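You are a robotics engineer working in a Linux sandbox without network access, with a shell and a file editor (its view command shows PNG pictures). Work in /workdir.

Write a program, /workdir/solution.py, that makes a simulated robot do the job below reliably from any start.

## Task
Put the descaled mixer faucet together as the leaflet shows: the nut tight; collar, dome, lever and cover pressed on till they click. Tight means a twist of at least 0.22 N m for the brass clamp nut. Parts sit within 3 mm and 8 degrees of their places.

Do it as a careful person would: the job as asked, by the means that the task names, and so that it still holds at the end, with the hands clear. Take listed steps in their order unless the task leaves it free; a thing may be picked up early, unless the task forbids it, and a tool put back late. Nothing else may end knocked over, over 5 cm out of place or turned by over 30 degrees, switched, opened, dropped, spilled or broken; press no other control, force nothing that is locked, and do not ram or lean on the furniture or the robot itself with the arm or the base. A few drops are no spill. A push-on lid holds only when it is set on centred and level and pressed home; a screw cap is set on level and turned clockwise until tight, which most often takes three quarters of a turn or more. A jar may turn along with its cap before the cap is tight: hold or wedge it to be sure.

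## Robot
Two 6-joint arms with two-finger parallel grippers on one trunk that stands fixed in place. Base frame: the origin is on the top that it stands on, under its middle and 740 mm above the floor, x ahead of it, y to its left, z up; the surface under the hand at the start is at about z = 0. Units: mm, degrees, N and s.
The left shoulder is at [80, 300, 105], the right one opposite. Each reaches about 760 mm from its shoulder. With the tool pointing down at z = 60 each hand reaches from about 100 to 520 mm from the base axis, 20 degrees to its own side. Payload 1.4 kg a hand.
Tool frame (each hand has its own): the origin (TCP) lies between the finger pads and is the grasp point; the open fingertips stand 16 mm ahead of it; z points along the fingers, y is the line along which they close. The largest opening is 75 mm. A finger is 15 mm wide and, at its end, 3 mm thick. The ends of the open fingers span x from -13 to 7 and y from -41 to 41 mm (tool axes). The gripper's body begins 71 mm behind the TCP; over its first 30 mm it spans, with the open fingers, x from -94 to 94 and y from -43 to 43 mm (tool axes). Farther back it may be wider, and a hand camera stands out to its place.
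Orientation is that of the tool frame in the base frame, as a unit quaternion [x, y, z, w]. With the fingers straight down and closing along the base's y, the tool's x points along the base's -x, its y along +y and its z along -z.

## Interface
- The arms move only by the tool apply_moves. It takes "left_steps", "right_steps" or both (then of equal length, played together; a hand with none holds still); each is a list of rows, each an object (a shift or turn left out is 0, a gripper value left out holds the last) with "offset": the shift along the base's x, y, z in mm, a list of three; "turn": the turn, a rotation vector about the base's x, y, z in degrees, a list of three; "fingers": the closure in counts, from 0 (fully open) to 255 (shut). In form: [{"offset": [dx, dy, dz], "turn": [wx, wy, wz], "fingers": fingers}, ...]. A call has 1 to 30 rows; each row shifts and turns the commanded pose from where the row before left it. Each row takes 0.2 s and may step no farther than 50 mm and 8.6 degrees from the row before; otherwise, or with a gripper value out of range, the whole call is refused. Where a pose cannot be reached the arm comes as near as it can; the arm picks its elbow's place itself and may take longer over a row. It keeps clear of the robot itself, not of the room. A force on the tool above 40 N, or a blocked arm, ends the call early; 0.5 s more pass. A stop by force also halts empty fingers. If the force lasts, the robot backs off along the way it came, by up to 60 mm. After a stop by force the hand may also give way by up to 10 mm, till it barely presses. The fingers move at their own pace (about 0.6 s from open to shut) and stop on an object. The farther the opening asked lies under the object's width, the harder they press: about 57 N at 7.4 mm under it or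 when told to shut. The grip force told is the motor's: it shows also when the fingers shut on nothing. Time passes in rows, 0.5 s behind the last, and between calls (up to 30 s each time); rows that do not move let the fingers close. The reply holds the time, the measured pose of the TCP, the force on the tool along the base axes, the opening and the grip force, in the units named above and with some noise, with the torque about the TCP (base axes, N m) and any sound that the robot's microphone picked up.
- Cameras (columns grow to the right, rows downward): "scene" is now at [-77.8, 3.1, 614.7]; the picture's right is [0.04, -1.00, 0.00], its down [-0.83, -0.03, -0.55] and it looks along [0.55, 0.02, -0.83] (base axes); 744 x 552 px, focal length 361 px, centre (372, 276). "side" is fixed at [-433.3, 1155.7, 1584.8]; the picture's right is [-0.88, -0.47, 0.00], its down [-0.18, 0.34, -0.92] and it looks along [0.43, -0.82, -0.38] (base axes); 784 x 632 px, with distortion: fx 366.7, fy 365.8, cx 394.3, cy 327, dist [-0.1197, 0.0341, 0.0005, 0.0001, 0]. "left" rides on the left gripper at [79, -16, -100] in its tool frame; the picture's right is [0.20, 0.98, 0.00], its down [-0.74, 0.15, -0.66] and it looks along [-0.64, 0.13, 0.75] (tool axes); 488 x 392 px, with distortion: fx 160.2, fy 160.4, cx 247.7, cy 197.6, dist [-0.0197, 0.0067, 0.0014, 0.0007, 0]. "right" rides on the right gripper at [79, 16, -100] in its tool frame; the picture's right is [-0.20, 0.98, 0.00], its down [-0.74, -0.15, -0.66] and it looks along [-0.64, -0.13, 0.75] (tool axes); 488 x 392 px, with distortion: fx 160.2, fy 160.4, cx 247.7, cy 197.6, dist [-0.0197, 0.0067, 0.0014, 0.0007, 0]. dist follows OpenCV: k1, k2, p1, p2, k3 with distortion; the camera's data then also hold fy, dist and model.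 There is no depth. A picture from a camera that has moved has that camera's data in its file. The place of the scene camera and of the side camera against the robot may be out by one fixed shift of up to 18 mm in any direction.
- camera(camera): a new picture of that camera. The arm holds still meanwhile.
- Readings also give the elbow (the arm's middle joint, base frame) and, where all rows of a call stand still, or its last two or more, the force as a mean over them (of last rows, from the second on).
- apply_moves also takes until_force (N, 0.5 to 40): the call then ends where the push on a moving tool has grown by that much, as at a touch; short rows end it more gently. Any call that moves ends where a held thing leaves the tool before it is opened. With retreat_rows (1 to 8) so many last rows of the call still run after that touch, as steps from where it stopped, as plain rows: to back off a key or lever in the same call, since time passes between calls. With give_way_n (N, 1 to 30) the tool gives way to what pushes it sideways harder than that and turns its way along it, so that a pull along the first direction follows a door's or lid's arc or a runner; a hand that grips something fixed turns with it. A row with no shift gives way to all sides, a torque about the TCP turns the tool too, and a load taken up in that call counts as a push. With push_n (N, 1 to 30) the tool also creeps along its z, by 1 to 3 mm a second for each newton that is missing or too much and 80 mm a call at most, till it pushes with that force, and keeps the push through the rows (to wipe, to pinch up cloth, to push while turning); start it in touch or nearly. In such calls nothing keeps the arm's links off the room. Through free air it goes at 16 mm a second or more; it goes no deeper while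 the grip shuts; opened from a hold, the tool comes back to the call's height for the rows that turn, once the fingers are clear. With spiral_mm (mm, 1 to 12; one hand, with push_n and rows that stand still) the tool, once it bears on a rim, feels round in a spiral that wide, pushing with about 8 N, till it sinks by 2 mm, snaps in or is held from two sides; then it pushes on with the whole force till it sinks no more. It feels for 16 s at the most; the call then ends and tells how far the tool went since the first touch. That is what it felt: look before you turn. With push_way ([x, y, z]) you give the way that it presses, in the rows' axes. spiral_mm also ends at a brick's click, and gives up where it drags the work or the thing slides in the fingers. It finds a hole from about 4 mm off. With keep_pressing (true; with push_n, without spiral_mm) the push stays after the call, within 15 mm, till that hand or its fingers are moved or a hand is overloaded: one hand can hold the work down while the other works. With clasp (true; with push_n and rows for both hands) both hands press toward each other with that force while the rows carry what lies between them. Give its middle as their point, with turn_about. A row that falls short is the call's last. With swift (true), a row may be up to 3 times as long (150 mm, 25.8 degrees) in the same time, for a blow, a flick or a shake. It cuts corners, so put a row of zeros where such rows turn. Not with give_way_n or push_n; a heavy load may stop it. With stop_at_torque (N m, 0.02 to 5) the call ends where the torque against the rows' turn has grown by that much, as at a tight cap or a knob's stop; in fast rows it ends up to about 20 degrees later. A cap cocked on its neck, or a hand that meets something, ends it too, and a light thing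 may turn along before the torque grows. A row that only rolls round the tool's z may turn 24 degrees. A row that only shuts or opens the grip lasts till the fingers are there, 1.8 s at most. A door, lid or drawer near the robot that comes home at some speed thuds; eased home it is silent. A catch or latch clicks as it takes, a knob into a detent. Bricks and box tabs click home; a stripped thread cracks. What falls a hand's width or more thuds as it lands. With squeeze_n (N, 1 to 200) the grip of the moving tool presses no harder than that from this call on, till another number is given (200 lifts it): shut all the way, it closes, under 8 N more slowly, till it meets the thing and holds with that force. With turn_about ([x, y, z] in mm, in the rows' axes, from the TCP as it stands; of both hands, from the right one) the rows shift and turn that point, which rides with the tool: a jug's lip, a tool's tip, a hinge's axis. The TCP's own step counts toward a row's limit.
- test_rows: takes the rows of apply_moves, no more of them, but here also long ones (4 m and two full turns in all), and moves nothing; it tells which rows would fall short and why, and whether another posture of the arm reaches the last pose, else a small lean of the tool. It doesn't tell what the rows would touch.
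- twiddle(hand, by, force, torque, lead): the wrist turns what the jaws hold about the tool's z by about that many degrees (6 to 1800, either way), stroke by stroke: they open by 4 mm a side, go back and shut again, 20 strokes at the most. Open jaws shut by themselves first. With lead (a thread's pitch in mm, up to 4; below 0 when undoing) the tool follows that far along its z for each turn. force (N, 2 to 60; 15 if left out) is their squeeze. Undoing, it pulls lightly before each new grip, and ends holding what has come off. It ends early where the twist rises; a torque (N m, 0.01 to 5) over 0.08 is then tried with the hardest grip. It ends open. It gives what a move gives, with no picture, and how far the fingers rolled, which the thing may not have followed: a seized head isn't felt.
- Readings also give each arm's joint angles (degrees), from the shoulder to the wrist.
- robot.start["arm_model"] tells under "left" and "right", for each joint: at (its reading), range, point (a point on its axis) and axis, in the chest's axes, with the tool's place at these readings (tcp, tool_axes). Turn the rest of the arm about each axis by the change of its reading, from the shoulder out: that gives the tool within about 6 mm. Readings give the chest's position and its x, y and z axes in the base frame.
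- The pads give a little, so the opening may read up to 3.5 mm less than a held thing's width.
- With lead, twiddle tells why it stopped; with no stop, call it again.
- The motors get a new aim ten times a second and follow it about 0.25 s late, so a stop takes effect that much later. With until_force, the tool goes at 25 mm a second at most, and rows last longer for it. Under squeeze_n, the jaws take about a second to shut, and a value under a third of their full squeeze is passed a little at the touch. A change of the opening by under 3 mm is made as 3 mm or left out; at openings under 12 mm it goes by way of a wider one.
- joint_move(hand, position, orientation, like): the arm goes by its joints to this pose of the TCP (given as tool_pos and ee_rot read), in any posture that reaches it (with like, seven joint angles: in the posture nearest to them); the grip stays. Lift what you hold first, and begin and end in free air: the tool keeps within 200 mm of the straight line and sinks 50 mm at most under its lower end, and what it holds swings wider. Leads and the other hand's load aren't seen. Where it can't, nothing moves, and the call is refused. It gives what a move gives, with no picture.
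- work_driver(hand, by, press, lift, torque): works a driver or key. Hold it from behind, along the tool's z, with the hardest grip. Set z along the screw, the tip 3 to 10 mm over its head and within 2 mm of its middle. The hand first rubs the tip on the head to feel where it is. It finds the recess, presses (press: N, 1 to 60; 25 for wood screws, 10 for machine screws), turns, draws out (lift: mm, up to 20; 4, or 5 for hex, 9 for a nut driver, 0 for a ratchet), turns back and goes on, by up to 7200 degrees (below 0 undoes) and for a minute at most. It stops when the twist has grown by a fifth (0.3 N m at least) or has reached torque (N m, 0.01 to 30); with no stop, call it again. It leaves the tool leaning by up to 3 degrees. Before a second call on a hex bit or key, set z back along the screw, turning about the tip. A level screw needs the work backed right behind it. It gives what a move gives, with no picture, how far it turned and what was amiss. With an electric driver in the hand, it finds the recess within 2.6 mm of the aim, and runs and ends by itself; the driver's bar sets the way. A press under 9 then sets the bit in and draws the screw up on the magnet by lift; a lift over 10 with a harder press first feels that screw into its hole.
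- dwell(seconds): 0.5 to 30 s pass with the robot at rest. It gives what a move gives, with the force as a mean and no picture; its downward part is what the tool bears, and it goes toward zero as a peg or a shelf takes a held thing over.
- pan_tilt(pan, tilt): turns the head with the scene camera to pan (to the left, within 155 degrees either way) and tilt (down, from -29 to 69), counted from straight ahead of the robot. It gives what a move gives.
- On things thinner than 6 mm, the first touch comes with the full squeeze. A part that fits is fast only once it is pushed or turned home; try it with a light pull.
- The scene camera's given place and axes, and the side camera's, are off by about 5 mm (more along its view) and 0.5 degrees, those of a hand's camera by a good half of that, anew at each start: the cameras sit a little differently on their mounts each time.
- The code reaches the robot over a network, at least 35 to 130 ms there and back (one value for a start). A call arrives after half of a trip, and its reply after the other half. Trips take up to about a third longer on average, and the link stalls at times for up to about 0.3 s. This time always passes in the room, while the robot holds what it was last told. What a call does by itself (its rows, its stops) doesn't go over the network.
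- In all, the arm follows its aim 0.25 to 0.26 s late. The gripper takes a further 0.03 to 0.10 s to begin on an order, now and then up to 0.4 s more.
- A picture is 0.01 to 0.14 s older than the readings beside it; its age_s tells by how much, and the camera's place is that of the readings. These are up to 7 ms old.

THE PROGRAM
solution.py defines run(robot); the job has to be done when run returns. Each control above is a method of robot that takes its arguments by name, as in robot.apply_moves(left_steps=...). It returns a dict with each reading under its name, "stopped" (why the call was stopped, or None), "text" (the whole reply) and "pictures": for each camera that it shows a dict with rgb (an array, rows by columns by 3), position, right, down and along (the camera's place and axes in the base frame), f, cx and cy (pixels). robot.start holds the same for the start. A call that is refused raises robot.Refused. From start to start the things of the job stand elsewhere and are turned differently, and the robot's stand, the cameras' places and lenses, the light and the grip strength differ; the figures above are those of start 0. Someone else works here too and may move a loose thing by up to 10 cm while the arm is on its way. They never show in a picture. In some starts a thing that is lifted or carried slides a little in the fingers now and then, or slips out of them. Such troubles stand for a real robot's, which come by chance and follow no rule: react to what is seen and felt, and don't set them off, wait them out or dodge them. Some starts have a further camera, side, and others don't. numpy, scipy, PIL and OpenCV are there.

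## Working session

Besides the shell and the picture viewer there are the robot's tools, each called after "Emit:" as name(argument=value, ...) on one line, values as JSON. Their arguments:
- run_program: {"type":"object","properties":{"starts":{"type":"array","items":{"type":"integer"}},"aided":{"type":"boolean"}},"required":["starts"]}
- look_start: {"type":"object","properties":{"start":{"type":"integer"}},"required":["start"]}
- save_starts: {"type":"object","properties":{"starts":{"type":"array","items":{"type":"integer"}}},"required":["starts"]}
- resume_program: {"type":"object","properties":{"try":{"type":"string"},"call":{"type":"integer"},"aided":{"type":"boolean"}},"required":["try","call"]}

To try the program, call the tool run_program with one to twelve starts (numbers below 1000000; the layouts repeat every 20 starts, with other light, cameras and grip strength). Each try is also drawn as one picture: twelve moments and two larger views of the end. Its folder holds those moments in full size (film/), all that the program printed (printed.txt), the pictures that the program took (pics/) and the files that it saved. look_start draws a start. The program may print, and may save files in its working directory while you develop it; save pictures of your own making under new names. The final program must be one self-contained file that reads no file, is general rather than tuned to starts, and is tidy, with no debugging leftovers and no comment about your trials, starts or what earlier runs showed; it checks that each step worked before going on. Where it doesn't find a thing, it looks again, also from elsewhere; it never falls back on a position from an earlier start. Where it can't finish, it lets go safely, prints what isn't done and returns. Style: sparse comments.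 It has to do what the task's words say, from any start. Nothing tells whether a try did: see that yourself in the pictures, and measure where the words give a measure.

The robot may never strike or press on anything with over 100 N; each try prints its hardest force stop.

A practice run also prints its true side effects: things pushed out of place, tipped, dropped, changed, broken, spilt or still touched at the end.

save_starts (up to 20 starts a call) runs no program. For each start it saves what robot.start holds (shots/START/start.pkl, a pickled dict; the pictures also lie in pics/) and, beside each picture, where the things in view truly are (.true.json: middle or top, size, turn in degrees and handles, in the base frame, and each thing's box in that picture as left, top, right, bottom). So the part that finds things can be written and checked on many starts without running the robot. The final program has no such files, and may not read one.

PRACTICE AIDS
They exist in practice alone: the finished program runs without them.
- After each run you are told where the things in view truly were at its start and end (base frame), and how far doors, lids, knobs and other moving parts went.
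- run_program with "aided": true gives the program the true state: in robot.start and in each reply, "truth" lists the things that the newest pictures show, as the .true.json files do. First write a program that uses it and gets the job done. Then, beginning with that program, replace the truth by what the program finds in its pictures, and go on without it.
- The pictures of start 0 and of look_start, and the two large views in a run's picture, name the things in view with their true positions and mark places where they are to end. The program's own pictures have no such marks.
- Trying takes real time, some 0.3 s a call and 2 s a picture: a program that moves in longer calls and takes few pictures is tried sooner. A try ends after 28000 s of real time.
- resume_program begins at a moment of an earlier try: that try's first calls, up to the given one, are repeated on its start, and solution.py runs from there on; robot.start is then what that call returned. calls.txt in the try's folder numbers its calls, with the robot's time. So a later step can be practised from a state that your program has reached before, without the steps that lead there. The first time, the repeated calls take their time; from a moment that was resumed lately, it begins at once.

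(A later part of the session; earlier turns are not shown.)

```bash
cd /workdir; cat src/e_arm.py
```

```text
# ---------------------------------------------------------------- moving

JOINTS = [0, 1, 3, 4, 5, 6]
ELBOW, WRIST = 2, 3
# With the elbow straighter than this, friction reads as a great force.
STRETCHED = 28
STIFFNESS = np.radians([80, 80, 80, 10, 10, 10])


class Linkage(Thing):
    """An arm's six joints; its states are the errors of their readings."""

    def __init__(self, world, model, chest):
        self.rest, self.range = np.array(model["at"])[JOINTS], np.array(model["range"])[JOINTS]
        self.points, self.axes = np.array(model["point"])[JOINTS] + chest, unit(np.array(model["axis"])[JOINTS])
        self.end = frame(np.array(model["tcp"]) + chest, Rotation.from_matrix(np.array(model["tool_axes"]).T).as_matrix())
        self.q = self.rest
        root = Thing(world, "root", spread=(2, 2, 0.7, 0.1, 0.1, 0.1))
        super().__init__(world, "joints", parent=root, T=np.zeros(6), spread=(1.5, 0.9, 0.7, 2.8, 2.5, 2))

    def forward(self, q):
        """The tool's pose, and the tool's shift and turn for a degree of each joint."""
        T, axes, points = np.eye(4), [], []
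        for axis, point, angle in zip(self.axes, self.points, q - self.rest):
            axes.append(T[:3, :3] @ axis)
            points.append(carry(T, point))
            turn = rot(axis * angle)
            T = T @ frame(point - turn @ point, turn)
        T = T @ self.end
        return T, np.vstack([np.radians(np.cross(axes, T[:3, 3] - np.array(points))).T, np.array(axes).T])

    def solve(self, T, q):
        for _ in range(30):
            at, jacobian = self.forward(q)
            miss = np.r_[T[:3, 3] - at[:3, 3], rotvec(T[:3, :3] @ at[:3, :3].T)]
            if abs(miss).max() < 0.005:
                return q
            step = np.linalg.solve(jacobian.T @ jacobian + 1e-4 * np.eye(6), jacobian.T @ miss)
            q = q + step / max(1.0, abs(step).max() / 20)
        return None

    def margin(self, q):
        return -np.inf if q is None else min(*(q - self.range[:, 0]), *(self.range[:, 1] - q), q[ELBOW] - STRETCHED)

    def pose(self):
        return self.parent.pose() @ self.forward(self.q + self.T)[0]

    def own_twists(self):
        T, jacobian = self.forward(self.q + self.T)
        turn = np.radians(jacobian[3:])
        return np.vstack([jacobian[:3] + np.cross(T[:3, 3], turn.T).T, turn])

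    def correct(self, step):
        self.T = self.T + step


def viewpoint(picture):
    axes = np.array([picture["right"], picture["down"], picture["along"]]).T
    return frame(picture["position"], Rotation.from_matrix(axes).as_matrix())


class Arm:
    WOBBLE = np.array([0.7, 0.7, 0.7, 0.22, 0.22, 0.22])

    def __init__(self, robot, world, side):
        self.robot, self.world, self.side, self.sign = robot, world, side, 1 if side == "left" else -1
        self.links = Linkage(world, robot.start["arm_model"][side], np.array(robot.start["chest position"]))
        self.tool = Thing(world, "tool", parent=self.links, spread=self.WOBBLE)
        self.palm = Thing(world, "palm", parent=self.tool, T=frame(PAD))
        self.home = leaning([290, 320 * self.sign, 210], 0, 20)
        self.read(robot.start)
        self.mount = inverse(self.links.pose()) @ viewpoint(robot.start["pictures"][side])
        self.camera = Thing(world, "camera", [Hull(box(-16, 16, -16, 16, -28, 2))], self.tool, self.mount, (2.6, 0.3))
        self.command, self.way, self.seen_from, self.clicked = self.links.q, np.zeros(6), self.links.pose(), False
        # Per joint: the bias and the half width of its dead band.
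        self.play = np.c_[np.zeros(6), [0.5, 1.3, 1.15, 1.2, 0.75, 0.7]]
        self.play_cov = np.tile(np.diag([0.3, 0.05]), (6, 1, 1))

    def find_fingertips(self, shots):
        """Tells the camera's place on its mount from the open fingers, which alone are dark in all these pictures."""
        shot = Shot(dict(self.robot.start["pictures"][self.side], rgb=np.max([shot.rgb for shot in shots], 0)), self.camera)
        whole, ys = self.tool.shape, self.opening / 2 * np.array([1, -1])
        self.tool.shape = [finger(FINGERTIP, y, look=DARK, spacing=1.2, floor=-3) for y in ys]
        self.world.match([shot], [self.tool], 0.6, [self.pose()], (9, 5, 3, 2))
        self.tool.shape = whole

    def read(self, reply):
        self.reply = reply
        told = {name: np.array(reply[f"{self.side}_{name}"])
                for name in ("tool_pos", "joint angles", "opening", "ft_force", "moment")}
        q = told["joint angles"][JOINTS]
        T, jacobian = self.links.forward(q)
        self.links.q = q + np.linalg.pinv(jacobian[:3]) @ (told["tool_pos"] - T[:3, 3])
        self.opening, self.force, self.moment = float(told["opening"]), told["ft_force"], told["moment"]
        ys = max(self.opening, 0.1) / 2 * np.array([1, -1])
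        self.tool.shape = [finger(FINGER, y, swell=1.5) for y in ys] + [Hull(box(-85, 10, -50, 50, -160, -68))]

    def shoot(self):
        """A picture. What the joints' errors don't explain fades as the arm moves on."""
        picture = self.robot.camera(camera=self.side)["pictures"][self.side]
        q = self.links.solve(viewpoint(picture) @ inverse(self.mount), self.links.q)
        self.links.q = self.links.q if q is None else q
        distance, angle = apart(self.links.pose(), self.seen_from)
        kept, states = 0.97 * np.exp(-distance / 150 - angle / 40), self.tool.states
        self.tool.T = nudge(kept * np.r_[self.tool.T[:3, 3], rotvec(self.tool.T[:3, :3])])
        self.world.cov[states] *= kept
        self.world.cov[:, states] *= kept
        self.tool.doubt(self.WOBBLE * np.sqrt(1 - kept ** 2))
        self.seen_from = self.links.pose()
        return Shot(picture, self.camera)

    def joints_for(self, pose):
        """The readings at which the tool truly has this pose, or None."""
        near = self.links.rest + [self.radial(pose[:3, 3]), 0, 0, -20, 0, 0]
        q = self.links.solve(inverse(self.links.parent.pose()) @ pose @ inverse(self.tool.T), near)
        return None if q is None else q - self.links.T

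    def eased(self, pose):
        """The pose, leaned outward about the pads as far as keeps the wrist off its stop."""
        pads, axis = carry(pose, PAD), rot([0, 0, self.radial(pose[:3, 3])]) @ [0, -1, 0]
        for _ in range(8):
            q = self.joints_for(pose)
            lack = 12 if q is None else q[WRIST] + 3 - self.links.range[WRIST, 1]
            if lack < 0.3:
                break
            pose = frame(pads, rot(lack / 2.5 * axis)) @ frame(-pads) @ pose
        return pose

    def pose(self):
        return self.tool.pose()

    def radial(self, p):
        return bearing(np.asarray(p)[:2] - self.links.points[0, :2])

    def room(self, *poses):
        """The least distance of a joint from its stop, over these poses."""
        return min(self.links.margin(self.joints_for(pose)) for pose in poses)

    def bulk(self, opening):
        """Points in the tool frame that fill the fingers, and the rest of the hand."""
        sections = np.array(FINGER)[::-1]
        fingers = []
        for z in np.linspace(15.5, -71, 9):
            x0, x1, depth = (np.interp(z, sections[:, 0], sections[:, k]) for k in (1, 2, 3))
            fingers += [lattice(x0, x1, s * opening / 2, s * (opening / 2 + depth), z, z) for s in (1, -1)]
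        camera = carry(self.camera.T, lattice(-15, 15, -15, 15, -28, 2))
        stalk = np.linspace(self.camera.T[:3, 3], [-15, 0, -140], 9)
        housing = [lattice(-95, 10, -46, 46, -101, -70), lattice(-76, -14, -31, 31, -200, -101)]
        return np.vstack(fingers), np.vstack([*housing, camera, stalk])

    def rows(self, commands):
        rows, before = [], self.links.forward(self.command)[0]
        for q in commands:
            T = self.links.forward(q)[0]
            rows.append((T[:3, 3] - before[:3, 3], rotvec(T[:3, :3] @ before[:3, :3].T)))
            before = T
        return rows

    def would_reach(self, poses):
        path = [self.joints_for(self.eased(pose)) for pose in poses]
        if any(q is None for q in path):
            return False
        rows = [{"offset": list(shift), "turn": list(turn)} for shift, turn in self.rows(path)]
        return "every row is in reach" in self.robot.test_rows(**{self.side + "_steps": rows})["text"]

    def send(self, rows, **options):
        """Plays the rows. Gives whether they ran to their end."""
        for first in range(0, len(rows), 30):
            self.read(self.robot.apply_moves(**{self.side + "_steps": rows[first:first + 30]}, **options))
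            for sound in re.findall("snap|click|pop", "".join(re.findall("heard:.*", self.reply["text"]))):
                self.clicked = sound != "pop"
            if self.reply["stopped"] or "out of reach" in self.reply["text"]:
                return False
        return True

    def command_joints(self, commands, rest=3, **options):
        rows = []
        for shift, turn in self.rows(commands):
            n = int(max(np.linalg.norm(shift) / 49, np.linalg.norm(turn) / 8.5)) + 1
            rows += [{"offset": list(shift / n), "turn": list(turn / n)}] * n
        finished = self.send(rows + [{}] * rest, **options)
        self.command = np.array(commands[-1])
        if not finished:
            self.rebase()
        if "left the tool" in str(self.reply["stopped"]):
            raise Setback(f"the {self.side} hand lost what it held")
        return finished

    def rebase(self):
        """After a stop, the robot goes on from where the arm stands."""
        self.command, self.way = self.links.q, np.zeros(6)
        self.play[:, 0] = 0
        self.play_cov[:, 0, 0] += 1

    def follow(self, path, free=True, **options):
        """Takes the joints along the path, leading each by its dead band. Free moves teach the bands."""
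        at, command, commands = self.links.q.copy(), self.command, []
        moved, travel = np.zeros(6, bool), abs(path[-1] - self.links.q).max()
        for q in path:
            moving = abs(q - at) > 0.06
            self.way, at = np.where(moving, np.sign(q - at), self.way), np.where(moving, q, at)
            command = np.where(moving, q + self.play[:, 0] + self.way * self.play[:, 1], command)
            commands.append(np.clip(command, *(self.links.range + [0.3, -0.3]).T))
            moved |= moving
        finished = self.command_joints(commands, **options)
        if free and self.reply["stopped"]:
            raise Setback(f"the {self.side} hand met something")
        if free and finished:
            self.learn(at, moved & (command == commands[-1]), travel)
        return finished

    def learn(self, aim, moved, travel):
        self.play_cov[:, 0, 0] += 0.003 + min(0.2, (travel / 60) ** 2)
        self.play_cov[:, 1, 1] += 0.001 + min(0.05, (travel / 150) ** 2)
        if abs(aim - self.links.q).max() > 6:
            self.rebase()
            return
        for j in np.flatnonzero(moved):
            h, cov, miss = np.array([1, self.way[j]]), self.play_cov[j], aim[j] - self.links.q[j]
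            cov[0, 0] += max(0, abs(miss) - 0.8) ** 2
            gain = cov @ h / (h @ cov @ h + 0.03)
            self.play[j] = np.clip(self.play[j] + gain * miss, [-5, 0.2], [5, 2.5])
            cov -= np.outer(gain, h @ cov)

    def line(self, poses, step):
        """Joint readings along straight lines through the poses."""
        path, start = [], self.pose()
        for end in poses:
            distance, angle = apart(start, end)
            for k in np.linspace(0, 1, int(max(distance / step, angle / min(6, step / 2))) + 2)[1:]:
                path.append(self.joints_for(self.eased(blend(start, end, k))))
                if path[-1] is None:
                    raise Setback(f"the {self.side} hand can't get there")
            start = end
        return path

    def sweep(self, pose):
        """Poses on the way that turns all joints evenly."""
        q = self.joints_for(pose)
        path = [] if q is None else np.linspace(self.links.q, q, 7)[1:] + self.links.T
        return [self.links.parent.pose() @ self.links.forward(q)[0] @ self.tool.T for q in path]

    def move(self, *poses, step=28, **options):
        return self.follow(self.line(poses, step), **options)

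    def settle(self, pose, within=0.6, step=8, plumb=0.5):
        """Moves to the pose again until the pads are near enough; plumb weighs their miss in height."""
        for attempt in range(5):
            self.move(pose, step=step)
            miss = carry(self.pose(), PAD) - carry(pose, PAD)
            if np.linalg.norm(miss * [1, 1, plumb]) < within:
                break
            if attempt and np.linalg.norm(miss) > 15:
                raise Setback(f"the {self.side} hand is held up")

    def push(self, point, force):
        """Presses straight down at the point by winding up the joints' springs."""
        jacobian = self.links.forward(self.links.q + self.links.T)[1]
        down = -force * UP
        moment = np.cross(point - self.pose()[:3, 3], down) / 1000
        wind = (np.degrees(jacobian[:3].T @ down) / 1000 + jacobian[3:].T @ moment) / STIFFNESS
        self.way = np.clip(wind / 0.5, -1, 1)
        goal = np.clip(self.links.q + self.play[:, 0] + wind + self.way * self.play[:, 1], *(self.links.range + [0.3, -0.3]).T)
        return self.command_joints(np.linspace(self.command, goal, 4)[1:], rest=2)

    def grip(self, opening, squeeze=200):
        self.send([{"fingers": float(np.clip(255 * (1 - opening / 75), 0, 255))}], squeeze_n=squeeze)
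```

```bash
cd /workdir; ls runs | grep 037; for s in 325; do grep -n -E "SETBACK|plan|move over" runs/037_start$s/log.txt | cut -c1-200 | head -40; done; cat dev/kin.py | head -80
```

```text
037_start273
037_start277
037_start283
037_start320
037_start321
037_start322
037_start323
037_start324
037_start325
037_start326
037_start329
037_start330
10:[37] plan WR at [ 359.6 -168.1   12. ] t0.0 y-180.0 arm=right heading=23.8 lean=42.0 post=55.3 room=53.6
21:[94] plan BR at [ 275.9 -166.    12. ] t0.0 y180.0 arm=right heading=21.9 lean=26.0 post=55.0 room=26.0
31:[132] plan spou at [366.5 382.5   4. ] t0.0 y177.5 arm=left heading=35.1 lean=34.0 post=-32.4 room=32.3
44:[186] plan BR at [ 353. -309.   12.] t0.0 y-180.0 arm=right heading=-1.7 lean=26.0 post=55.0 room=25.9
54:[230] plan WR at [ 268.9 -305.1   12. ] t0.0 y-180.0 arm=right heading=-1.4 lean=26.0 post=55.1 room=27.9
66:[282] plan coll at [ 188.6 -160.1    4. ] t0.0 y179.9 arm=right heading=77.4 lean=26.0 post=55.0 room=26.2
71:[294] SETBACK the right hand lost what it held
74:[308] plan coll at [ 183.5 -162.3    4. ] t0.0 y179.9 arm=right heading=78.1 lean=26.0 post=55.1 room=25.3
77:[314] SETBACK the collar is not where it was
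78:[366] plan coll at [ 198.9 -212.8    3.9] t0.0 y179.9 arm=left heading=-94.8 lean=30.0 post=-13.2 room=29.4
80:[374] SETBACK the collar is not where it was
81:[378] plan coll at [ 211.7 -171.4    4. ] t0.0 y-180.0 arm=left heading=-72.2 lean=26.0 post=-13.2 room=24.7
87:[410] SETBACK the faucet is out of sight
88:[422] plan coll at [ 210.2 -174.5    4. ] t0.0 y179.6 arm=left heading=-72.4 lean=26.0 post=-13.2 room=24.1
94:[450] SETBACK the faucet is out of sight
95:[462] plan coll at [ 207.7 -175.2    4. ] t0.0 y179.5 arm=left heading=-72.7 lean=26.0 post=-13.2 room=24.1
101:[493] SETBACK the faucet is out of sight
102:[507] plan coll at [ 209.1 -172.3    3.9] t0.0 y179.2 arm=left heading=-72.5 lean=26.0 post=-13.2 room=24.1
108:[538] SETBACK the faucet is out of sight
109:[550] plan coll at [ 213.5 -172.7    3.9] t0.0 y179.2 arm=left heading=-72.0 lean=26.0 post=-13.3 room=24.1
115:[581] SETBACK the faucet is out of sight
116:[597] plan coll at [ 216.4 -172.2    3.9] t0.0 y179.5 arm=left heading=-71.7 lean=26.0 post=-13.3 room=24.0
122:[628] SETBACK the faucet is out of sight
123:[644] plan coll at [ 215.3 -171.5    3.9] t0.0 y179.6 arm=left heading=-71.8 lean=26.0 post=-13.3 room=24.0
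129:[674] SETBACK the faucet is out of sight
130:[688] plan coll at [ 214.2 -173.7    3.9] t0.0 y179.5 arm=left heading=-72.0 lean=26.0 post=-13.3 room=24.0
136:[720] SETBACK the faucet is out of sight
137:[736] plan coll at [ 212.7 -173.9    3.9] t0.0 y179.4 arm=left heading=-72.1 lean=26.0 post=-13.3 room=24.0
143:[766] SETBACK the faucet is out of sight
144:[779] plan coll at [ 211.3 -173.4    3.8] t0.0 y179.1 arm=left heading=-72.3 lean=26.0 post=-13.3 room=24.0
150:[809] SETBACK the faucet is out of sight
151:[821] plan coll at [ 212.3 -173.2    3.8] t0.0 y178.9 arm=left heading=-72.2 lean=26.0 post=-13.3 room=23.9
157:[853] SETBACK the faucet is out of sight
"""kin.py [-s SRC] LAYOUT[:seed]...: the whole job's planning, with perfect sight and motion. A seed moves one thing by up to 10 cm."""
import sys,glob,pickle,json,time,io,contextlib,traceback,numpy as np
args=sys.argv[1:]; SRC='/workdir/src'
if args[:1]==['-s']: SRC,args=args[1],args[2:]
G=globals()
for f in sorted(glob.glob(SRC+'/[a-y]_*.py')): exec(compile(open(f).read(),f,'exec'),G)
note=lambda *a,**k:None; checkpoint=note
def truth_pose(t):
    T=upright(t['centre'][0],t['centre'][1],t['foot_top_z'][0],t['yaw']-90)
    return T@upright({'swivel spout':-70.5,'mixer lever':-33,'blue mixer cartridge':-1.5}.get(t['name'],0))
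class Robot:
    class Refused(Exception): pass
class Dummy:
    def __init__(s): import collections; s.met=collections.defaultdict(lambda:.7)
    def best(s,*a): return []
def set_open(arm,o):
    arm.opening=o; ys=max(o,.1)/2*np.array([1,-1]); arm.tool.shape=[finger(FINGER,y,swell=1.5) for y in ys]+[Hull(box(-85,10,-50,50,-160,-68))]
def follow(s,path,free=True,**o):
    s.links.q=s.command=np.clip(path[-1],*s.links.range.T); STAT['moves']+=1; STAT['elbow']=min(STAT['elbow'],min(q[2] for q in path)); return True
def reach(s,poses):
    qs=[s.joints_for(s.eased(p)) for p in poses]
    return all(q is not None and min(*(q-s.links.range[:,0]),*(s.links.range[:,1]-q))>-.5 for q in qs)
def push(s,p,f): s.clicked=True; return True
Arm.follow,Arm.would_reach,Arm.push=follow,reach,push
Arm.grip=lambda s,o,sq=200:set_open(s,o if o else CUR[0].kind.width-1)
World.match=lambda s,*a,**k:.9
CUR=[None]; STAT={}
class Kin(Job):
    def look(s,arm,anchors): return Dummy()
    def locate(s,*a): a[1].present=True; return .8
    def stroke(s,part,last,idle):
        s.worker.move(s.around(part,last,-1.5)); idle.append(0); return len(idle)>1
    def install(s,part): CUR[0]=part; super().install(part)
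    def turn_on_tray(s,part): STAT['turns'].append(part.name); return super().turn_on_tray(part)
    def move_over(s,part,*a,**k): STAT['turns'].append('over '+part.name); return super().move_over(part,*a,**k)
    def watch(s,z):
        super().watch(z); o=s.other(s.worker)
        if apart(o.pose(),o.home)[0]<30: STAT['blind'].add(CUR[0].name[:5])
    def swivel(s,t,w):
        s.spout.correct([0,0,0,0,0,-9 if w==3 else 5]); super().swivel(t,w)
    def plan_swing(s,x):
        a,g=super().plan_swing(x); STAT['turns'].append(f"{a.side[0]}{180-tilt(g[0]):.0f}"+(f"/{x:.0f}" if abs(x)>12 else '')); return a,g
    def recover(s,part):
        STAT['n']=STAT.get('n',0)+1
        if STAT['n']>1: raise Robot.Refused('again')
        super().recover(part)
    def survey(s):
        for arm in s.arms: s.go_and_see(arm,s.body.pose()[:2,3]+[0,70*arm.sign])
        for tray,arm in zip(s.trays.values(),s.arms): s.go_and_see(arm,tray.pose()[:2,3])
def build(n,seed=0):
    r=Robot(); r.start=pickle.load(open(f'/workdir/shots/{n}/start.pkl','rb')); job=Kin(r); ts={}
    for f in glob.glob(f'/workdir/shots/{n}/**/*.true.json',recursive=True):
        d=json.load(open(f))
        for t in (d if isinstance(d,list) else d['things']): ts[t['name'],tuple(np.round(t['centre'][:2]))]=t
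    get=lambda name:[truth_pose(t) for (k,_),t in sorted(ts.items()) if name in k and 'leaflet' not in k]
    flat=lambda T:upright(*T[:2,3],0,180+wrap(2*(bearing(T[:3,0])-180))/2)
    job.body.put(None,flat(get('faucet body')[0]),(0,0))
    for name,tray in job.trays.items(): tray.put(None,flat(get(name+' tray')[0]),(0,0))
    used={}
    for p in job.parts:
        c=get({'cover':'screw cover','nut':'clamp nut'}.get(p.name,p.name)); k=used[p.name]=used.get(p.name,-1)+1
        T=c[-1-k] if len(c)>k else job.trays['orange'].pose()@upright(85,88) if p.name=='cover' else job.trays['yellow'].pose()@upright(0,70 if p.kind.aside==0 else -70)
        p.put(None,upright(*T[:2,3],p.kind.lies,bearing(T[:3,0])),LOOSE)
    for p,prop in job.props.items(): prop.put(job.trays['orange'],p.pose(),(0,0))
    if hasattr(job,'leaflet'): job.leaflet.T,job.leaflet.shape=upright(*job.trays['orange'].pose()[:2,3]),leaflet_shape(); job.spots=[p.pose()[:2,3] for p in job.parts if p.kind.lies==TRAY]
    if seed:
        rng=np.random.default_rng(seed*100+n); T=job.body.pose()
        for _ in range(200):
            d=rng.uniform(40,100)*rot([0,0,rng.uniform(0,360)])[0]; N=frame(d)@T@upright(yaw=rng.uniform(-10,10))
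            edge=carry(N,lattice(-70,70,-100,100,0,0,20))
            if not any((abs(carry(inverse(t.pose()),edge)[:,:2])<(135,120)).all(1).any() for t in job.trays.values()): job.body.T=N; break
    return job
if __name__=='__main__':
    for a in args:
        n,seed=(list(map(int,a.split(':')))+[0])[:2]; job=build(n,seed); STAT.update(n=0,moves=0,elbow=99,turns=[],blind=set()); t0=time.time(); out=io.StringIO()
        with contextlib.redirect_stdout(out): job.work()
        L=out.getvalue().strip().split('\n'); L=[l[:60] for k,l in enumerate(L) if l not in L[:k]]
        print(a,job.body.pose()[:2,3].round(),round(wrap(bearing(job.body.pose()[:3,0])-180)),f"{time.time()-t0:.0f}s elbow {STAT['elbow']:.0f}",STAT['turns'],STAT['blind'] or '','OK' if L==['The faucet is put together.'] else L,flush=True)
```

```bash
cd /workdir; for s in 283 323; do echo == $s; grep -n -E "SETBACK|plan|move over|BLOCKED" runs/037_start$s/log.txt | cut -c1-170 | tail -48; done
```

```text
== 283
195:[856] BLOCKED leve on [  2.9  -0.4 204.6] t1.1 y-0.7
200:[885] BLOCKED leve on [ -1.1   2.  198.8] t1.4 y-0.2
204:[909] BLOCKED leve on [ -0.8   2.  198.5] t0.8 y0.2
205:[910] SETBACK the lever does not go on
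206:[930] plan leve at [299.  106.9   3. ] t0.0 y-174.3 arm=left heading=-8.9 lean=46.0 post=-18.6 room=17.8
215:[970] BLOCKED leve on [  0.5  -1.9 198.7] t0.2 y0.2
221:[1003] BLOCKED leve on [ -1.1   0.7 198.3] t1.4 y0.3
225:[1029] BLOCKED leve on [ -2.1   0.5 197.9] t1.3 y-1.0
229:[1054] BLOCKED leve on [ -6.8   3.5 197.4] t4.3 y-1.3
231:[1061] SETBACK the lever slid in the grip
232:[1083] plan leve at [303.4 105.7   3.5] t0.0 y-174.8 arm=left heading=-8.6 lean=46.0 post=-17.7 room=17.1
234:[1086] SETBACK the lever is not where it was
235:[1099] plan leve at [292.  110.9   3.5] t0.0 y-174.7 arm=left heading=-9.2 lean=46.0 post=-18.4 room=16.6
244:[1137] BLOCKED leve on [ -1.    1.5 198.3] t0.6 y0.1
250:[1169] BLOCKED leve on [ -0.7   1.1 197.7] t2.0 y0.0
254:[1194] BLOCKED leve on [ -1.3   1.3 197.4] t0.7 y0.2
258:[1212] BLOCKED leve on [ -1.5   1.5 201.5] t0.8 y0.2
263:[1237] BLOCKED leve on [ -1.4   1.5 197. ] t1.0 y-0.0
267:[1257] BLOCKED leve on [  4.1  -1.  199.2] t0.4 y-0.2
273:[1284] BLOCKED leve on [ -1.7   0.5 198.3] t1.3 y0.2
274:[1285] SETBACK the lever does not go on
275:[1308] plan leve at [294.6 108.2   4. ] t0.0 y-174.4 arm=left heading=-9.2 lean=46.0 post=-18.7 room=18.2
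285:[1350] BLOCKED leve on [ -1.4   2.1 197.5] t1.0 y0.1
289:[1374] BLOCKED leve on [ -2.3   0.8 197. ] t0.9 y0.2
293:[1401] BLOCKED leve on [  1.5  -1.3 198.1] t0.5 y0.0
294:[1405] SETBACK the left hand is held up
295:[1423] plan leve at [298.2 107.2   4. ] t0.0 y-173.3 arm=left heading=-9.0 lean=46.0 post=-19.5 room=19.8
304:[1464] BLOCKED leve on [  3.2   0.6 199.1] t0.5 y-0.2
309:[1492] BLOCKED leve on [ -1.1   1.6 198.3] t0.9 y0.1
320:[1534] plan cove at [228.2  45.4   4. ] t0.0 y-180.0 arm=left heading=-66.5 lean=46.0 post=-60.7 room=36.2
325:[1551] SETBACK the cover slid in the grip
326:[1559] plan cove at [224.9  59.8   4. ] t0.0 y-180.0 arm=left heading=-55.5 lean=42.0 post=-60.7 room=27.7
328:[1562] SETBACK the cover is not where it was
329:[1566] plan cove at [230.6  48.4   4.1] t0.0 y-180.0 arm=left heading=-65.8 lean=46.0 post=-60.7 room=36.7
344:[1611] BLOCKED cove on [ -0.3   1.8 208.9] t1.0 y8.7
354:[1649] BLOCKED cove on [  0.5   1.8 208.5] t0.7 y8.1
364:[1679] BLOCKED cove on [ -1.5   0.3 208.9] t2.7 y8.3
375:[1715] BLOCKED cove on [ -0.4   1.8 209.3] t0.4 y8.0
386:[1750] BLOCKED cove on [  0.2   2.1 208.2] t0.3 y7.9
396:[1786] BLOCKED cove on [ -0.2   1.2 208.3] t0.7 y7.8
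406:[1820] BLOCKED cove on [  0.2   1.9 208.1] t0.3 y7.8
407:[1824] SETBACK the cover does not go on
408:[1834] plan cove at [233.1  45.5   3.9] t0.0 y179.7 arm=left heading=-75.8 lean=42.0 post=-60.7 room=26.4
423:[1888] BLOCKED cove on [  1.    2.7 209.4] t0.5 y17.3
433:[1926] BLOCKED cove on [ -0.6   1.4 208.3] t0.4 y17.5
443:[1963] BLOCKED cove on [  0.8   1.8 208.7] t0.5 y17.3
446:[1986] SETBACK the left hand is held up
447:[1998] plan cove at [243.2  41.    3.9] t0.0 y179.7 arm=left heading=-114.7 lean=42.0 post=-60.7 room=26.3
== 323
9:[33] plan WR at [ 359.6 -480.2   12. ] t0.0 y-180.0 arm=right heading=-31.0 lean=42.0 post=33.2 room=44.2
21:[86] plan BR at [ 326.7 -342.8   12. ] t0.0 y-180.0 arm=right heading=-9.1 lean=26.0 post=33.2 room=25.3
31:[122] plan spou at [386.2 205.8   4. ] t0.1 y-178.0 arm=left heading=-26.1 lean=34.0 post=-86.2 room=20.2
44:[183] plan BR at [ 441.4 -459.4   12. ] t0.0 y-180.0 arm=right heading=-22.7 lean=26.0 post=33.1 room=25.0
54:[225] plan WR at [ 411.1 -322.8   12. ] t0.0 y180.0 arm=right heading=6.3 lean=26.0 post=33.1 room=26.6
65:[270] plan coll at [ 242.6 -361.9    4.1] t0.0 y-180.0 arm=right heading=-38.7 lean=26.0 post=33.2 room=24.6
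84:[334] plan cart at [ 252.9 -439.1    4. ] t0.0 y109.7 arm=right heading=-35.8 lean=38.0 post=31.4 room=30.3
97:[384] plan nut at [ 275.7 -507.5    4. ] t0.0 y-180.0 arm=right heading=-43.9 lean=26.0 post=33.2 room=23.6
126:[516] plan dome at [400.   71.4   4. ] t0.0 y180.0 arm=left heading=-43.9 lean=38.0 post=-60.5 room=34.2
141:[578] plan leve at [288.8 112.8   3.9] t0.0 y-177.4 arm=left heading=-9.3 lean=46.0 post=-14.9 room=13.9
146:[595] SETBACK the left hand finds no free way
147:[674] plan leve at [294.5 110.3   3.6] t0.0 y-178.2 arm=right heading=30.3 lean=26.0 post=25.6 room=14.1
164:[738] plan cove at [226.8  47.4   4. ] t0.0 y-180.0 arm=left heading=-66.6 lean=42.0 post=-60.4 room=26.4
177:[780] BLOCKED cove on [  0.4   0.3 210.9] t0.7 y9.1
185:[805] BLOCKED cove on [  0.5   0.1 209.5] t0.4 y8.9
```

```bash
cd /workdir; ls -d runs/*_start{3,203,223,243,263,283,303,323} 2>/dev/null; for d in runs/*_start{3,203,223,243,263,283,303,323}; do [ -f $d/printed.txt ] && echo "$d: $(wc -l < $d/calls.txt) $(grep -v '^$' $d/printed.txt | cut -c1-50 | sort | uniq -c | sort -rn | head -5 | tr '\n' '|')"; done; sed -n 140,204p runs/037_start283/log.txt | cut -c1-220
```

```text
runs/002_start3
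runs/006_start3
runs/009_start3
runs/012_start3
runs/014_start3
runs/016_start3
runs/018_start3
runs/026_start3
runs/027_start203
runs/028_start223
runs/030_start243
runs/032_start283
runs/033_start303
runs/034_start263
runs/036_start323
runs/037_start283
runs/037_start323
runs/re_036_start323
runs/006_start3: 54       1 wall 87.73282265663147|      1 right white glide ring [ 390. -333.  100.] err [-5|      1 right white glide ring [ 390. -333.  100.] err [-0|      1 right watch [ 252.05 -147.3   210.  ] err [ 5.55 -|      1 right watch [ 243.05 -182.75  200.  ] err [ 2.05 -|
runs/009_start3: 262       1 <run_path>.Setback: the grip missed the collar|      1   File "solution.py", line 936, in fit_part|      1   File "solution.py", line 874, in pick|      1     raise Setback(f"the grip missed the {part.name|      1     arm, heading = self.pick(part)|
runs/012_start3: 34 
runs/014_start3: 45       1 lution.py", line 1041, in take|      1 <run_path>.Setback: the white glide ring is not wh|      1     raise Setback(f"the {part.name} is not where i|
runs/016_start3: 129       1 <run_path>.Setback: the spout is not where it was|      1   File "solution.py", line 1049, in take|      1     raise Setback(f"the {part.name} is not where i|
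runs/018_start3: 149 
runs/026_start3: 774       1 <run_path>.Setback: the left hand can't get there|      1   File "solution.py", line 782, in line|      1     raise Setback(f"the {self.side} hand can't get|
runs/027_start203: 317 
runs/028_start223: 691       1 Stopped: the cartridge is nowhere to be seen. Not |
runs/030_start243: 177 
runs/034_start263: 1963       9 Setback: the left hand met something.|      4 Setback: the black seal ring does not seat.|      2 Setback: the grip missed the white glide ring.|      2 Setback: injected slip.|      1 Stopped: the left hand met something. Not done: bl|
runs/032_start283: 928       1 The faucet is put together.|      1 Setback: the right hand lost what it held.|      1 Setback: the left hand met something.|      1 Setback: the grip missed the black seal ring.|      1 Setback: the black seal ring is not where it was.|
runs/037_start283: 2084       3 Setback: the left hand is held up.|      2 Setback: the lever does not go on.|      2 Setback: the left hand finds no free way.|      1 The faucet is put together.|      1 Setback: the nut is not where it was.|
runs/033_start303: 278 
runs/036_start323: 754       1 The faucet is put together.|      1 Setback: the right hand lost what it held.|      1 Setback: the left hand finds no free way.|      1 Setback: the grip missed the black seal ring.|
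runs/037_start323: 874       1 The faucet is put together.|      1 Setback: the left hand finds no free way.|
[605] gripped dome at [403.5  69.8   4.1] t0.0 y180.0 opening=55.0
[607] lifted dome at [404.1  69.2  61.6] t0.4 y179.9 palm [-1  0  1][0 0 0] TRUE [401  61  60] t1 y-180 | #77 met=0.73 opening=55.0
CHECKPOINT 8a call 609 cpu 112
[611] align dome on [  0.3  -1.1 207.5] t0.5 y-22.6 palm [-1  0  1][0 0 0] TRUE [  1   0 208] t1 y-21 | body.69 | body.49 #78 met=0.61 opening=55.0
[616] align dome on [  0.8   0.9 176.3] t0.2 y-22.9 palm [-1  0  1][0 0 0] TRUE [  1   1 176] t1 y-21 | body.67 | body.55 #79 met=0.58 opening=55.0
[626] depth dome on [ -0.1   1.5 157.2] t0.3 y-23.0 palm [-1  0  1][0 0 0] TRUE [  0   1 157] t0 y-21 | body.64 | body.56 #80 opening=55.0
[628] pressed n=5 z=166.9 force=7.2
[629] pressed n=12 z=163.4 force=18.5
    apply_moves stopped: None | heard: snap
[630] pressed n=18 z=158.9 force=19.3
[636] released dome on [ -0.1   0.2 148. ] t0.2 y-23.0 TRUE [  0   0 148] t0 y-21 | body.69 | body.53 #81 met=0.56 fast=1 lean=12.6
CHECKPOINT 8 call 636 cpu 124
[641] plan leve at [290.5 111.6   3.9] t0.0 y-178.1 arm=left heading=-19.2 lean=42.0 post=-25.0 room=16.6
[646] approach leve at [293.7 110.7   3.9] t0.1 y-178.1 TRUE [291 105   4] t0 y-180 | oran.75 #82 met=0.66
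[651] approach leve at [293.9 110.9   3.7] t0.1 y-178.2 TRUE [291 105   4] t0 y-180 | oran.66 #83 met=0.44
[655] gripped leve at [293.9 110.9   3.7] t0.1 y-178.2 opening=37.0
[657] lifted leve at [292.1 113.8  64.5] t0.5 y-178.8 palm [0 0 0][ 0 -1  0] TRUE [289 108  64] t0 y-180 | #84 met=0.51 opening=37.0
[657] SETBACK the left hand finds no free way
[676] plan leve at [297.1 108.4   3.7] t0.0 y-178.0 arm=left heading=-18.9 lean=42.0 post=-24.7 room=13.6
[679] approach leve at [294.1 109.2   3.8] t0.0 y-178.5 TRUE [292 104   4] t0 y-180 | body.56 oran.64 #85 met=0.71
[682] approach leve at [293.8 109.    3.3] t0.1 y-178.2 TRUE [292 104   4] t0 y-180 | body.47 oran.67 #86 met=0.52
[685] gripped leve at [293.8 109.    3.3] t0.1 y-178.2 opening=37.0
[687] lifted leve at [291.  114.1  61.4] t1.2 y-179.8 palm [1 0 1][0 0 0] TRUE [288 108  61] t1 y-180 | #87 met=0.55 opening=37.0
[687] SETBACK the left hand finds no free way
[703] plan leve at [297.2 107.    3.3] t0.0 y-178.0 arm=left heading=-19.1 lean=42.0 post=-25.0 room=14.5
[706] approach leve at [295.2 107.3   3.4] t0.0 y-176.9 TRUE [292 102   4] t0 y-178 | body.57 oran.66 #88 met=0.67
[710] approach leve at [298.2 107.3   3. ] t2.0 y-174.3 TRUE [292 102   4] t0 y-178 | body.00 oran.68 #89 met=0.58
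[714] gripped leve at [298.2 107.3   3. ] t2.0 y-174.3 opening=37.0
[716] lifted leve at [296.  112.2  60.7] t1.3 y-174.2 palm [ 0  0 -1][0 1 0] TRUE [289 107  60] t1 y-178 | #90 met=0.49 opening=37.0
CHECKPOINT 9a call 718 cpu 181
[720] align leve on [  2.9   0.  211.8] t1.8 y-4.2 palm [0 1 0][3 2 2] TRUE [  9  -2 214] t1 y-3 | body.67 | body.53 #91 met=0.52 opening=37.0
[727] align leve on [  3.   -3.6 201.5] t1.9 y0.2 palm [1 1 0][3 2 2] TRUE [  9  -4 203] t2 y1 | body.68 | body.55 #92 met=0.53 opening=37.0
[742] depth leve on [  0.2   4.4 197.6] t1.3 y-0.1 palm [1 1 0][3 2 2] TRUE [  7   3 198] t2 y1 | body.69 | body.57 #93 opening=37.0
[742] BLOCKED leve on [  0.2   4.4 197.6] t1.3 y-0.1
[745] align leve on [ -1.    6.3 213.4] t2.1 y-0.3 palm [1 1 0][3 2 2] TRUE [  6   5 214] t3 y1 | body.69 | body.56 #94 met=0.51 opening=37.0
[753] align leve on [ -0.2   2.2 200.5] t0.6 y-0.0 palm [ 1  1 -1][3 2 3] TRUE [  6   2 202] t1 y1 | body.69 | body.56 #95 met=0.54 opening=37.0
[767] depth leve on [ -0.4   0.2 197.8] t0.6 y0.0 palm [ 1  1 -1][3 2 3] TRUE [  6   0 198] t1 y1 | body.68 | body.57 #96 opening=37.0
[770] depth leve on [ -0.1   0.5 197.8] t1.2 y-0.0 palm [ 1  1 -1][2 2 3] TRUE [  5  -1 197] t2 y1 | body.67 | body.58 #97 opening=37.0
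[773] depth leve on [ -0.7   0.5 197.6] t1.2 y-0.0 palm [ 1  1 -1][2 2 3] TRUE [  5   0 197] t2 y1 | body.70 | body.58 #98 opening=37.0
[773] BLOCKED leve on [ -0.7   0.5 197.6] t1.2 y-0.0
[777] align leve on [ -0.9   0.6 208.1] t0.9 y-0.1 palm [ 1  1 -1][2 2 3] TRUE [  5   0 208] t2 y1 | body.68 | body.56 #99 met=0.52 opening=37.0
[782] align leve on [  0.3   0.  207. ] t0.1 y-0.0 palm [ 1  1 -1][2 2 3] TRUE [  6   0 208] t1 y1 | body.67 | body.58 #100 met=0.52 opening=37.0
[795] depth leve on [  0.2   1.2 197.8] t0.4 y0.1 palm [ 1  1 -1][2 2 3] TRUE [  6   1 198] t1 y1 | body.68 | body.57 #101 opening=37.0
[798] depth leve on [ -0.2   1.4 197.6] t1.2 y0.1 palm [ 1  1 -1][2 2 3] TRUE [  6   0 198] t2 y1 | body.69 | body.58 #102 opening=37.0
[801] depth leve on [ -0.3   1.3 197.5] t1.2 y0.1 palm [ 1  1 -1][2 2 3] TRUE [  6   0 198] t2 y1 | body.68 | body.57 #103 opening=37.0
[801] BLOCKED leve on [ -0.3   1.3 197.5] t1.2 y0.1
[804] align leve on [ -1.1   2.1 210.9] t1.3 y0.0 palm [ 1  1 -1][2 2 3] TRUE [  5   1 211] t2 y1 | body.68 | body.56 #104 met=0.5 opening=37.0
[811] align leve on [ -0.3  -0.1 206.9] t0.2 y-0.1 palm [ 1  1 -1][2 2 3] TRUE [  6  -1 208] t1 y1 | body.67 | body.57 #105 met=0.51 opening=37.0
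[825] depth leve on [ -1.5  -0.5 198.1] t0.3 y0.1 palm [ 2  1 -1][2 2 3] TRUE [  4  -1 199] t1 y1 | body.69 | body.58 #106 opening=37.0
[828] depth leve on [ -1.2  -0.3 196.9] t0.5 y0.2 palm [ 2  1 -1][2 2 3] TRUE [  4  -1 198] t2 y1 | body.69 | body.57 #107 opening=37.0
[831] depth leve on [ -1.1  -0.2 197. ] t1.3 y0.2 palm [ 2  1 -1][2 2 3] TRUE [  4  -1 197] t2 y1 | body.68 | body.57 #108 opening=37.0
[831] BLOCKED leve on [ -1.1  -0.2 197. ] t1.3 y0.2
[838] align leve on [ -0.3  -2.2 208.6] t0.9 y0.2 palm [ 2  1 -1][2 2 3] TRUE [  6  -3 209] t2 y1 | body.69 | body.56 #109 met=0.51 opening=37.0
[845] align leve on [ -0.   -0.4 204.8] t0.4 y0.0 palm [ 2  1 -1][2 2 3] TRUE [  6  -1 207] t1 y1 | body.69 | body.55 #110 met=0.47 opening=37.0
[856] depth leve on [  2.9  -0.4 204.6] t1.1 y-0.7 palm [ 2  1 -3][2 2 4] TRUE [  7   0 204] t2 y-0 | body.67 | body.57 #111 opening=37.0
[856] BLOCKED leve on [  2.9  -0.4 204.6] t1.1 y-0.7
[860] align leve on [  2.7   0.2 207.5] t1.1 y-0.7 palm [ 2  1 -3][2 2 4] TRUE [  7   0 207] t2 y-0 | body.68 | body.56 #112 met=0.58 opening=37.0
[867] align leve on [ -1.9   5.6 214.6] t1.5 y0.1 palm [ 2  1 -3][2 2 4] TRUE [  4   6 215] t3 y1 | body.68 | body.57 #113 met=0.56 opening=37.0
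[882] depth leve on [  0.   -1.8 198.3] t0.4 y-0.0 palm [ 2  1 -3][2 2 4] TRUE [  5  -2 198] t2 y1 | body.67 | body.57 #114 opening=36.8
[885] depth leve on [ -1.1   2.  198.8] t1.4 y-0.2 palm [ 2  1 -3][2 2 5] TRUE [  3   2 197] t3 y1 | body.70 | body.57 #115 opening=36.8
[885] BLOCKED leve on [ -1.1   2.  198.8] t1.4 y-0.2
[888] align leve on [ -0.8   1.1 209.6] t1.2 y-0.2 palm [ 2  1 -3][2 2 5] TRUE [  3   1 208] t3 y1 | body.67 | body.56 #116 met=0.54 opening=36.8
[895] align leve on [  0.6   1.4 211.1] t0.6 y-0.3 palm [ 2  1 -3][2 2 5] TRUE [  5   2 212] t3 y1 | body.70 | body.57 #117 met=0.56 opening=36.8
[909] depth leve on [ -0.8   2.  198.5] t0.8 y0.2 palm [ 2  1 -3][2 2 5] TRUE [  3   3 198] t3 y1 | body.70 | body.57 #118 opening=36.8
[909] BLOCKED leve on [ -0.8   2.  198.5] t0.8 y0.2
```

```bash
cd /workdir; diff old/src_032/g_job.py src/g_job.py | head -150 | cut -c1-200; cat src/c_parts.py | sed -n 1,129p | grep -n -E "Kind|LEVER|COVER|DOME" 
```

```text
3,4c3
< # Doubts: of a part lying about, of a part just gripped, and of one that may have slid in the grip.
< LOOSE = (4, 4, 0.3, 0.1, 0.1, 3)
---
> # Doubts of a part just gripped, and of one that may have slid in the grip.
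51c50
<     def plan_grasp(self, part):
---
>     def plan_grasp(self, part, berths):
63c62,65
<                 if kind.name == "spout":
---
>                 # Where the part lies askew, the fingers keep high; a grasp that missed is not tried again soon.
>                 cost -= 3 * carry(grasp, PAD + np.outer((0.5, -0.5), [0, part.gape, 0]))[:, 2].min()
>                 cost += 20 * sum(apart(grasp, miss)[1] < 35 for miss in part.misses)
>                 if kind is SPOUT:
67c69
<         for berth, (_, arm, grasp, seated) in product((26, 18, 10), sorted(options, key=lambda option: option[0])):
---
>         for berth, (_, arm, grasp, seated) in product(berths, sorted(options, key=lambda option: option[0])):
75a78,79
>         middle = part.kind.hold * UP[None]
>         jutting = [piece for piece in part.shape if isinstance(piece, Hull) and not piece.holds(middle, 0)]
78c82
<             if any(piece.holds(fingers, 2.5).any() for piece in part.shape if isinstance(piece, Hull)):
---
>             if any(piece.holds(fingers, 2.5).any() for piece in jutting):
85c89
<         """Turns a part where it stands, so that a grasp will suit the faucet."""
---
>         """Turns a part where it stands, so that a grasp will suit the faucet. Gives whether it could."""
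95,96c99,143
<                 return self.set_down(arm, part, raised(arm.pose(), point[2] - part.pose()[2, 3]))
<         raise Setback(f"the {part.name} can't be turned")
---
>                 self.set_down(part, raised(arm.pose(), point[2] - part.pose()[2, 3]), point[2])
>                 return True
>         return False
> 
>     def move_over(self, part, holds, rest=np.eye(4), yaws=range(0, 360, 30)):
>         """Takes the part by the first hold that will do, and sets it on a free spot of a tray. Gives whether it could."""
>         others = [thing for thing in [self.body, *self.parts, *self.props.values()] if thing.present and thing is not part]
>         spots = [spot for spot in self.spots if part.kind is TOPPLED or np.hypot(*spot - part.pose()[:2, 3]) > 50]
>         places = [upright(*spot, TRAY, yaw) @ rest for spot, yaw in product(spots, yaws)]
>         places = [place for place in places if not any(thing.holds(carry(place, part.cloud), 20) for thing in others)]
>         for (heading, lean), arm in product(holds, self.arms):
>             grasp = part.grasp(arm, heading, lean)
>             if self.graspable(arm, part, grasp, 10) and arm.would_reach([raised(grasp, 60), grasp]):
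>                 for place in sorted(places, key=lambda place: apart(place, part.pose())[0]):
>                     goal = place @ inverse(part.pose()) @ grasp
>                     if (arm.room(goal, raised(goal, 60)) > 8 and self.clear(arm, goal, part.gape, 3, [part, *self.ground])
>                             and arm.would_reach([raised(goal, 60), goal])):
>                         note("move over", part, arm=arm.side, lean=lean, swing=wrap(heading - arm.radial(grasp[:3, 3])), to=place[:2, 3])
>                         self.take(arm, part, grasp)
>                         arm.move(raised(arm.pose(), 15), raised(arm.pose(), 60), step=12)
>                         self.deposit(part, place @ inverse(arm.palm.T @ part.T), TRAY)
>                         return True
>         return False
> 
>     def stand_up(self, part):
>         """Stands the toppled cartridge on its foot, or nearly so; else lays it with its stem toward the robot."""
>         stem = bearing(part.pose()[:3, 0])
>         for short in (0, 8, 16):
>             rest = frame([17.3, 0, 0], rot([0, short - 90, 0])) @ frame([48, 0, 0])
>             if self.move_over(part, [(stem, short - 36), (stem + 180, 36 - short)], rest):
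>                 return True
>         return self.move_over(part, product((stem, stem + 180), (0, 15, -15)), yaws=range(120, 241, 30))
> 
>     def overhung(self, part):
>         return self.spout.done and np.hypot(*(carry(self.spout.pose(), PIPE) - part.pose()[:3, 3])[:2]) < 120
> 
>     def make_room(self, part):
>         """Changes what keeps every grasp from suiting the part. Gives whether it could."""
>         if part.kind is TOPPLED:
>             return self.stand_up(part)
>         if self.overhung(part):
>             self.swivel(bearing(self.standing(self.spout)[:3, 0]) + 35, 10)
>             return True
>         return (part.kind.turn is not None and self.turn_on_tray(part)
>                 or self.move_over(part, product(range(0, 360, 20), (0, 12, -12, 24))))
99,110c146,158
<         plan = self.plan_grasp(part)
<         if not plan:
<             for arm in self.arms:
<                 self.withdraw(arm)
<             plan = self.plan_grasp(part)
<         for _ in range(3):
<             if not plan and part.kind.turn is not None:
<                 self.turn_on_tray(part)
<                 plan = self.plan_grasp(part)
<         if not plan:
<             raise Setback(f"no grasp suits the {part.name}")
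<         return plan
---
>         for attempt in range(5):
>             berths = (26, 18) if attempt < 3 and self.overhung(part) else (26, 18, 10)
>             if part.kind is not TOPPLED and (plan := self.plan_grasp(part, berths)):
>                 return plan
>             if not attempt:
>                 for arm in self.arms:
>                     self.withdraw(arm)
>             elif not self.make_room(part):
>                 break
>             elif part.kind is TOPPLED:
>                 self.seek(part)
>         part.present = False
>         raise Setback(f"no grasp suits the {part.name}")
135c183
<         part.put(None, part.pose(), LOOSE)
---
>         part.put(None, part.pose(), ASKEW if tilt(part.pose()) > 3 else LOOSE)
138c186
<             shot = self.look(arm, [self.trays[kind.tray]])
---
>             shot = self.look(arm, self.anchors if part.astray else [self.trays[kind.tray]])
145a194,198
>         self.taken = self.close_on(part)
> 
>     def close_on(self, part):
>         """Grips the part between the fingers. Gives the poses that tool and part had."""
>         arm, kind, lay = self.worker, part.kind, part.pose()
149c202
<             part.present = False
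---
>             part.present, part.misses = False, part.misses + [arm.pose()]
151c204
<         self.taken, held = (arm.pose(), part.pose()), inverse(arm.pose()) @ part.pose()
---
>         part.misses, held = [], inverse(arm.pose()) @ lay
154a208
>         return arm.pose(), lay
162c216,217
<     def set_down(self, arm, part, pose):
---
>     def set_down(self, part, pose, z):
>         arm = self.worker
165c220
<         self.lay(part, self.taken[1][2, 3])
---
>         self.lay(part, z)
168a224,228
>     def deposit(self, part, pose, z):
>         self.travel(self.worker, raised(pose, 50))
>         self.worker.settle(raised(pose, 25), 2)
>         self.set_down(part, pose, z)
> 
313a374
>         part.become(part.kinds[0])
326c387,389
<         self.pick(part)
77:class Kind:
99:GLIDE = Kind("white glide ring", glide_shape, "yellow", "plain", "slide", 75.3, 53, 2.5, 5, 0.6, lies=12, squeeze=25)
100:SEAL = Kind("black seal ring", seal_shape, "yellow", "hook", "drop", 80.3, 4.8, 8.8, 5, 0.6, lies=12, squeeze=15, aside=24.3)
101:SPOUT = Kind("spout", spout_shape, "orange", "over", "rest", 85.3, 53, 14, 39.7, 0.38,
103:CARTRIDGE = Kind("cartridge", cartridge_shape, "yellow", "into", "key", 127.7, 24.6, 46.5, 50.2, 0.42, 15, squeeze=30, turn=0)
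111:    Kind("collar", collar_shape, "yellow", "over", "click", 136, 55, 10, 12, 0.42),
113:    Kind("nut", nut_shape, "yellow", "plain", "screw", 149, 48, 13, 28, 0.5, hover=211),
114:    Kind("dome", dome_shape, "orange", "over", "click", 148, 55, 11.5, 34, 0.38, 36, 168.4, 211),
115:    Kind("lever", lever_shape, "orange", "plain", "click", 183, 38, 11.5, 26.2, 0.38, 19, 200.3, 214,
117:    Kind("cover", cover_shape, "orange", "on", "click", 209.2, 22, 9.3, 9.8, 0.6, 12, 215, 230),
```

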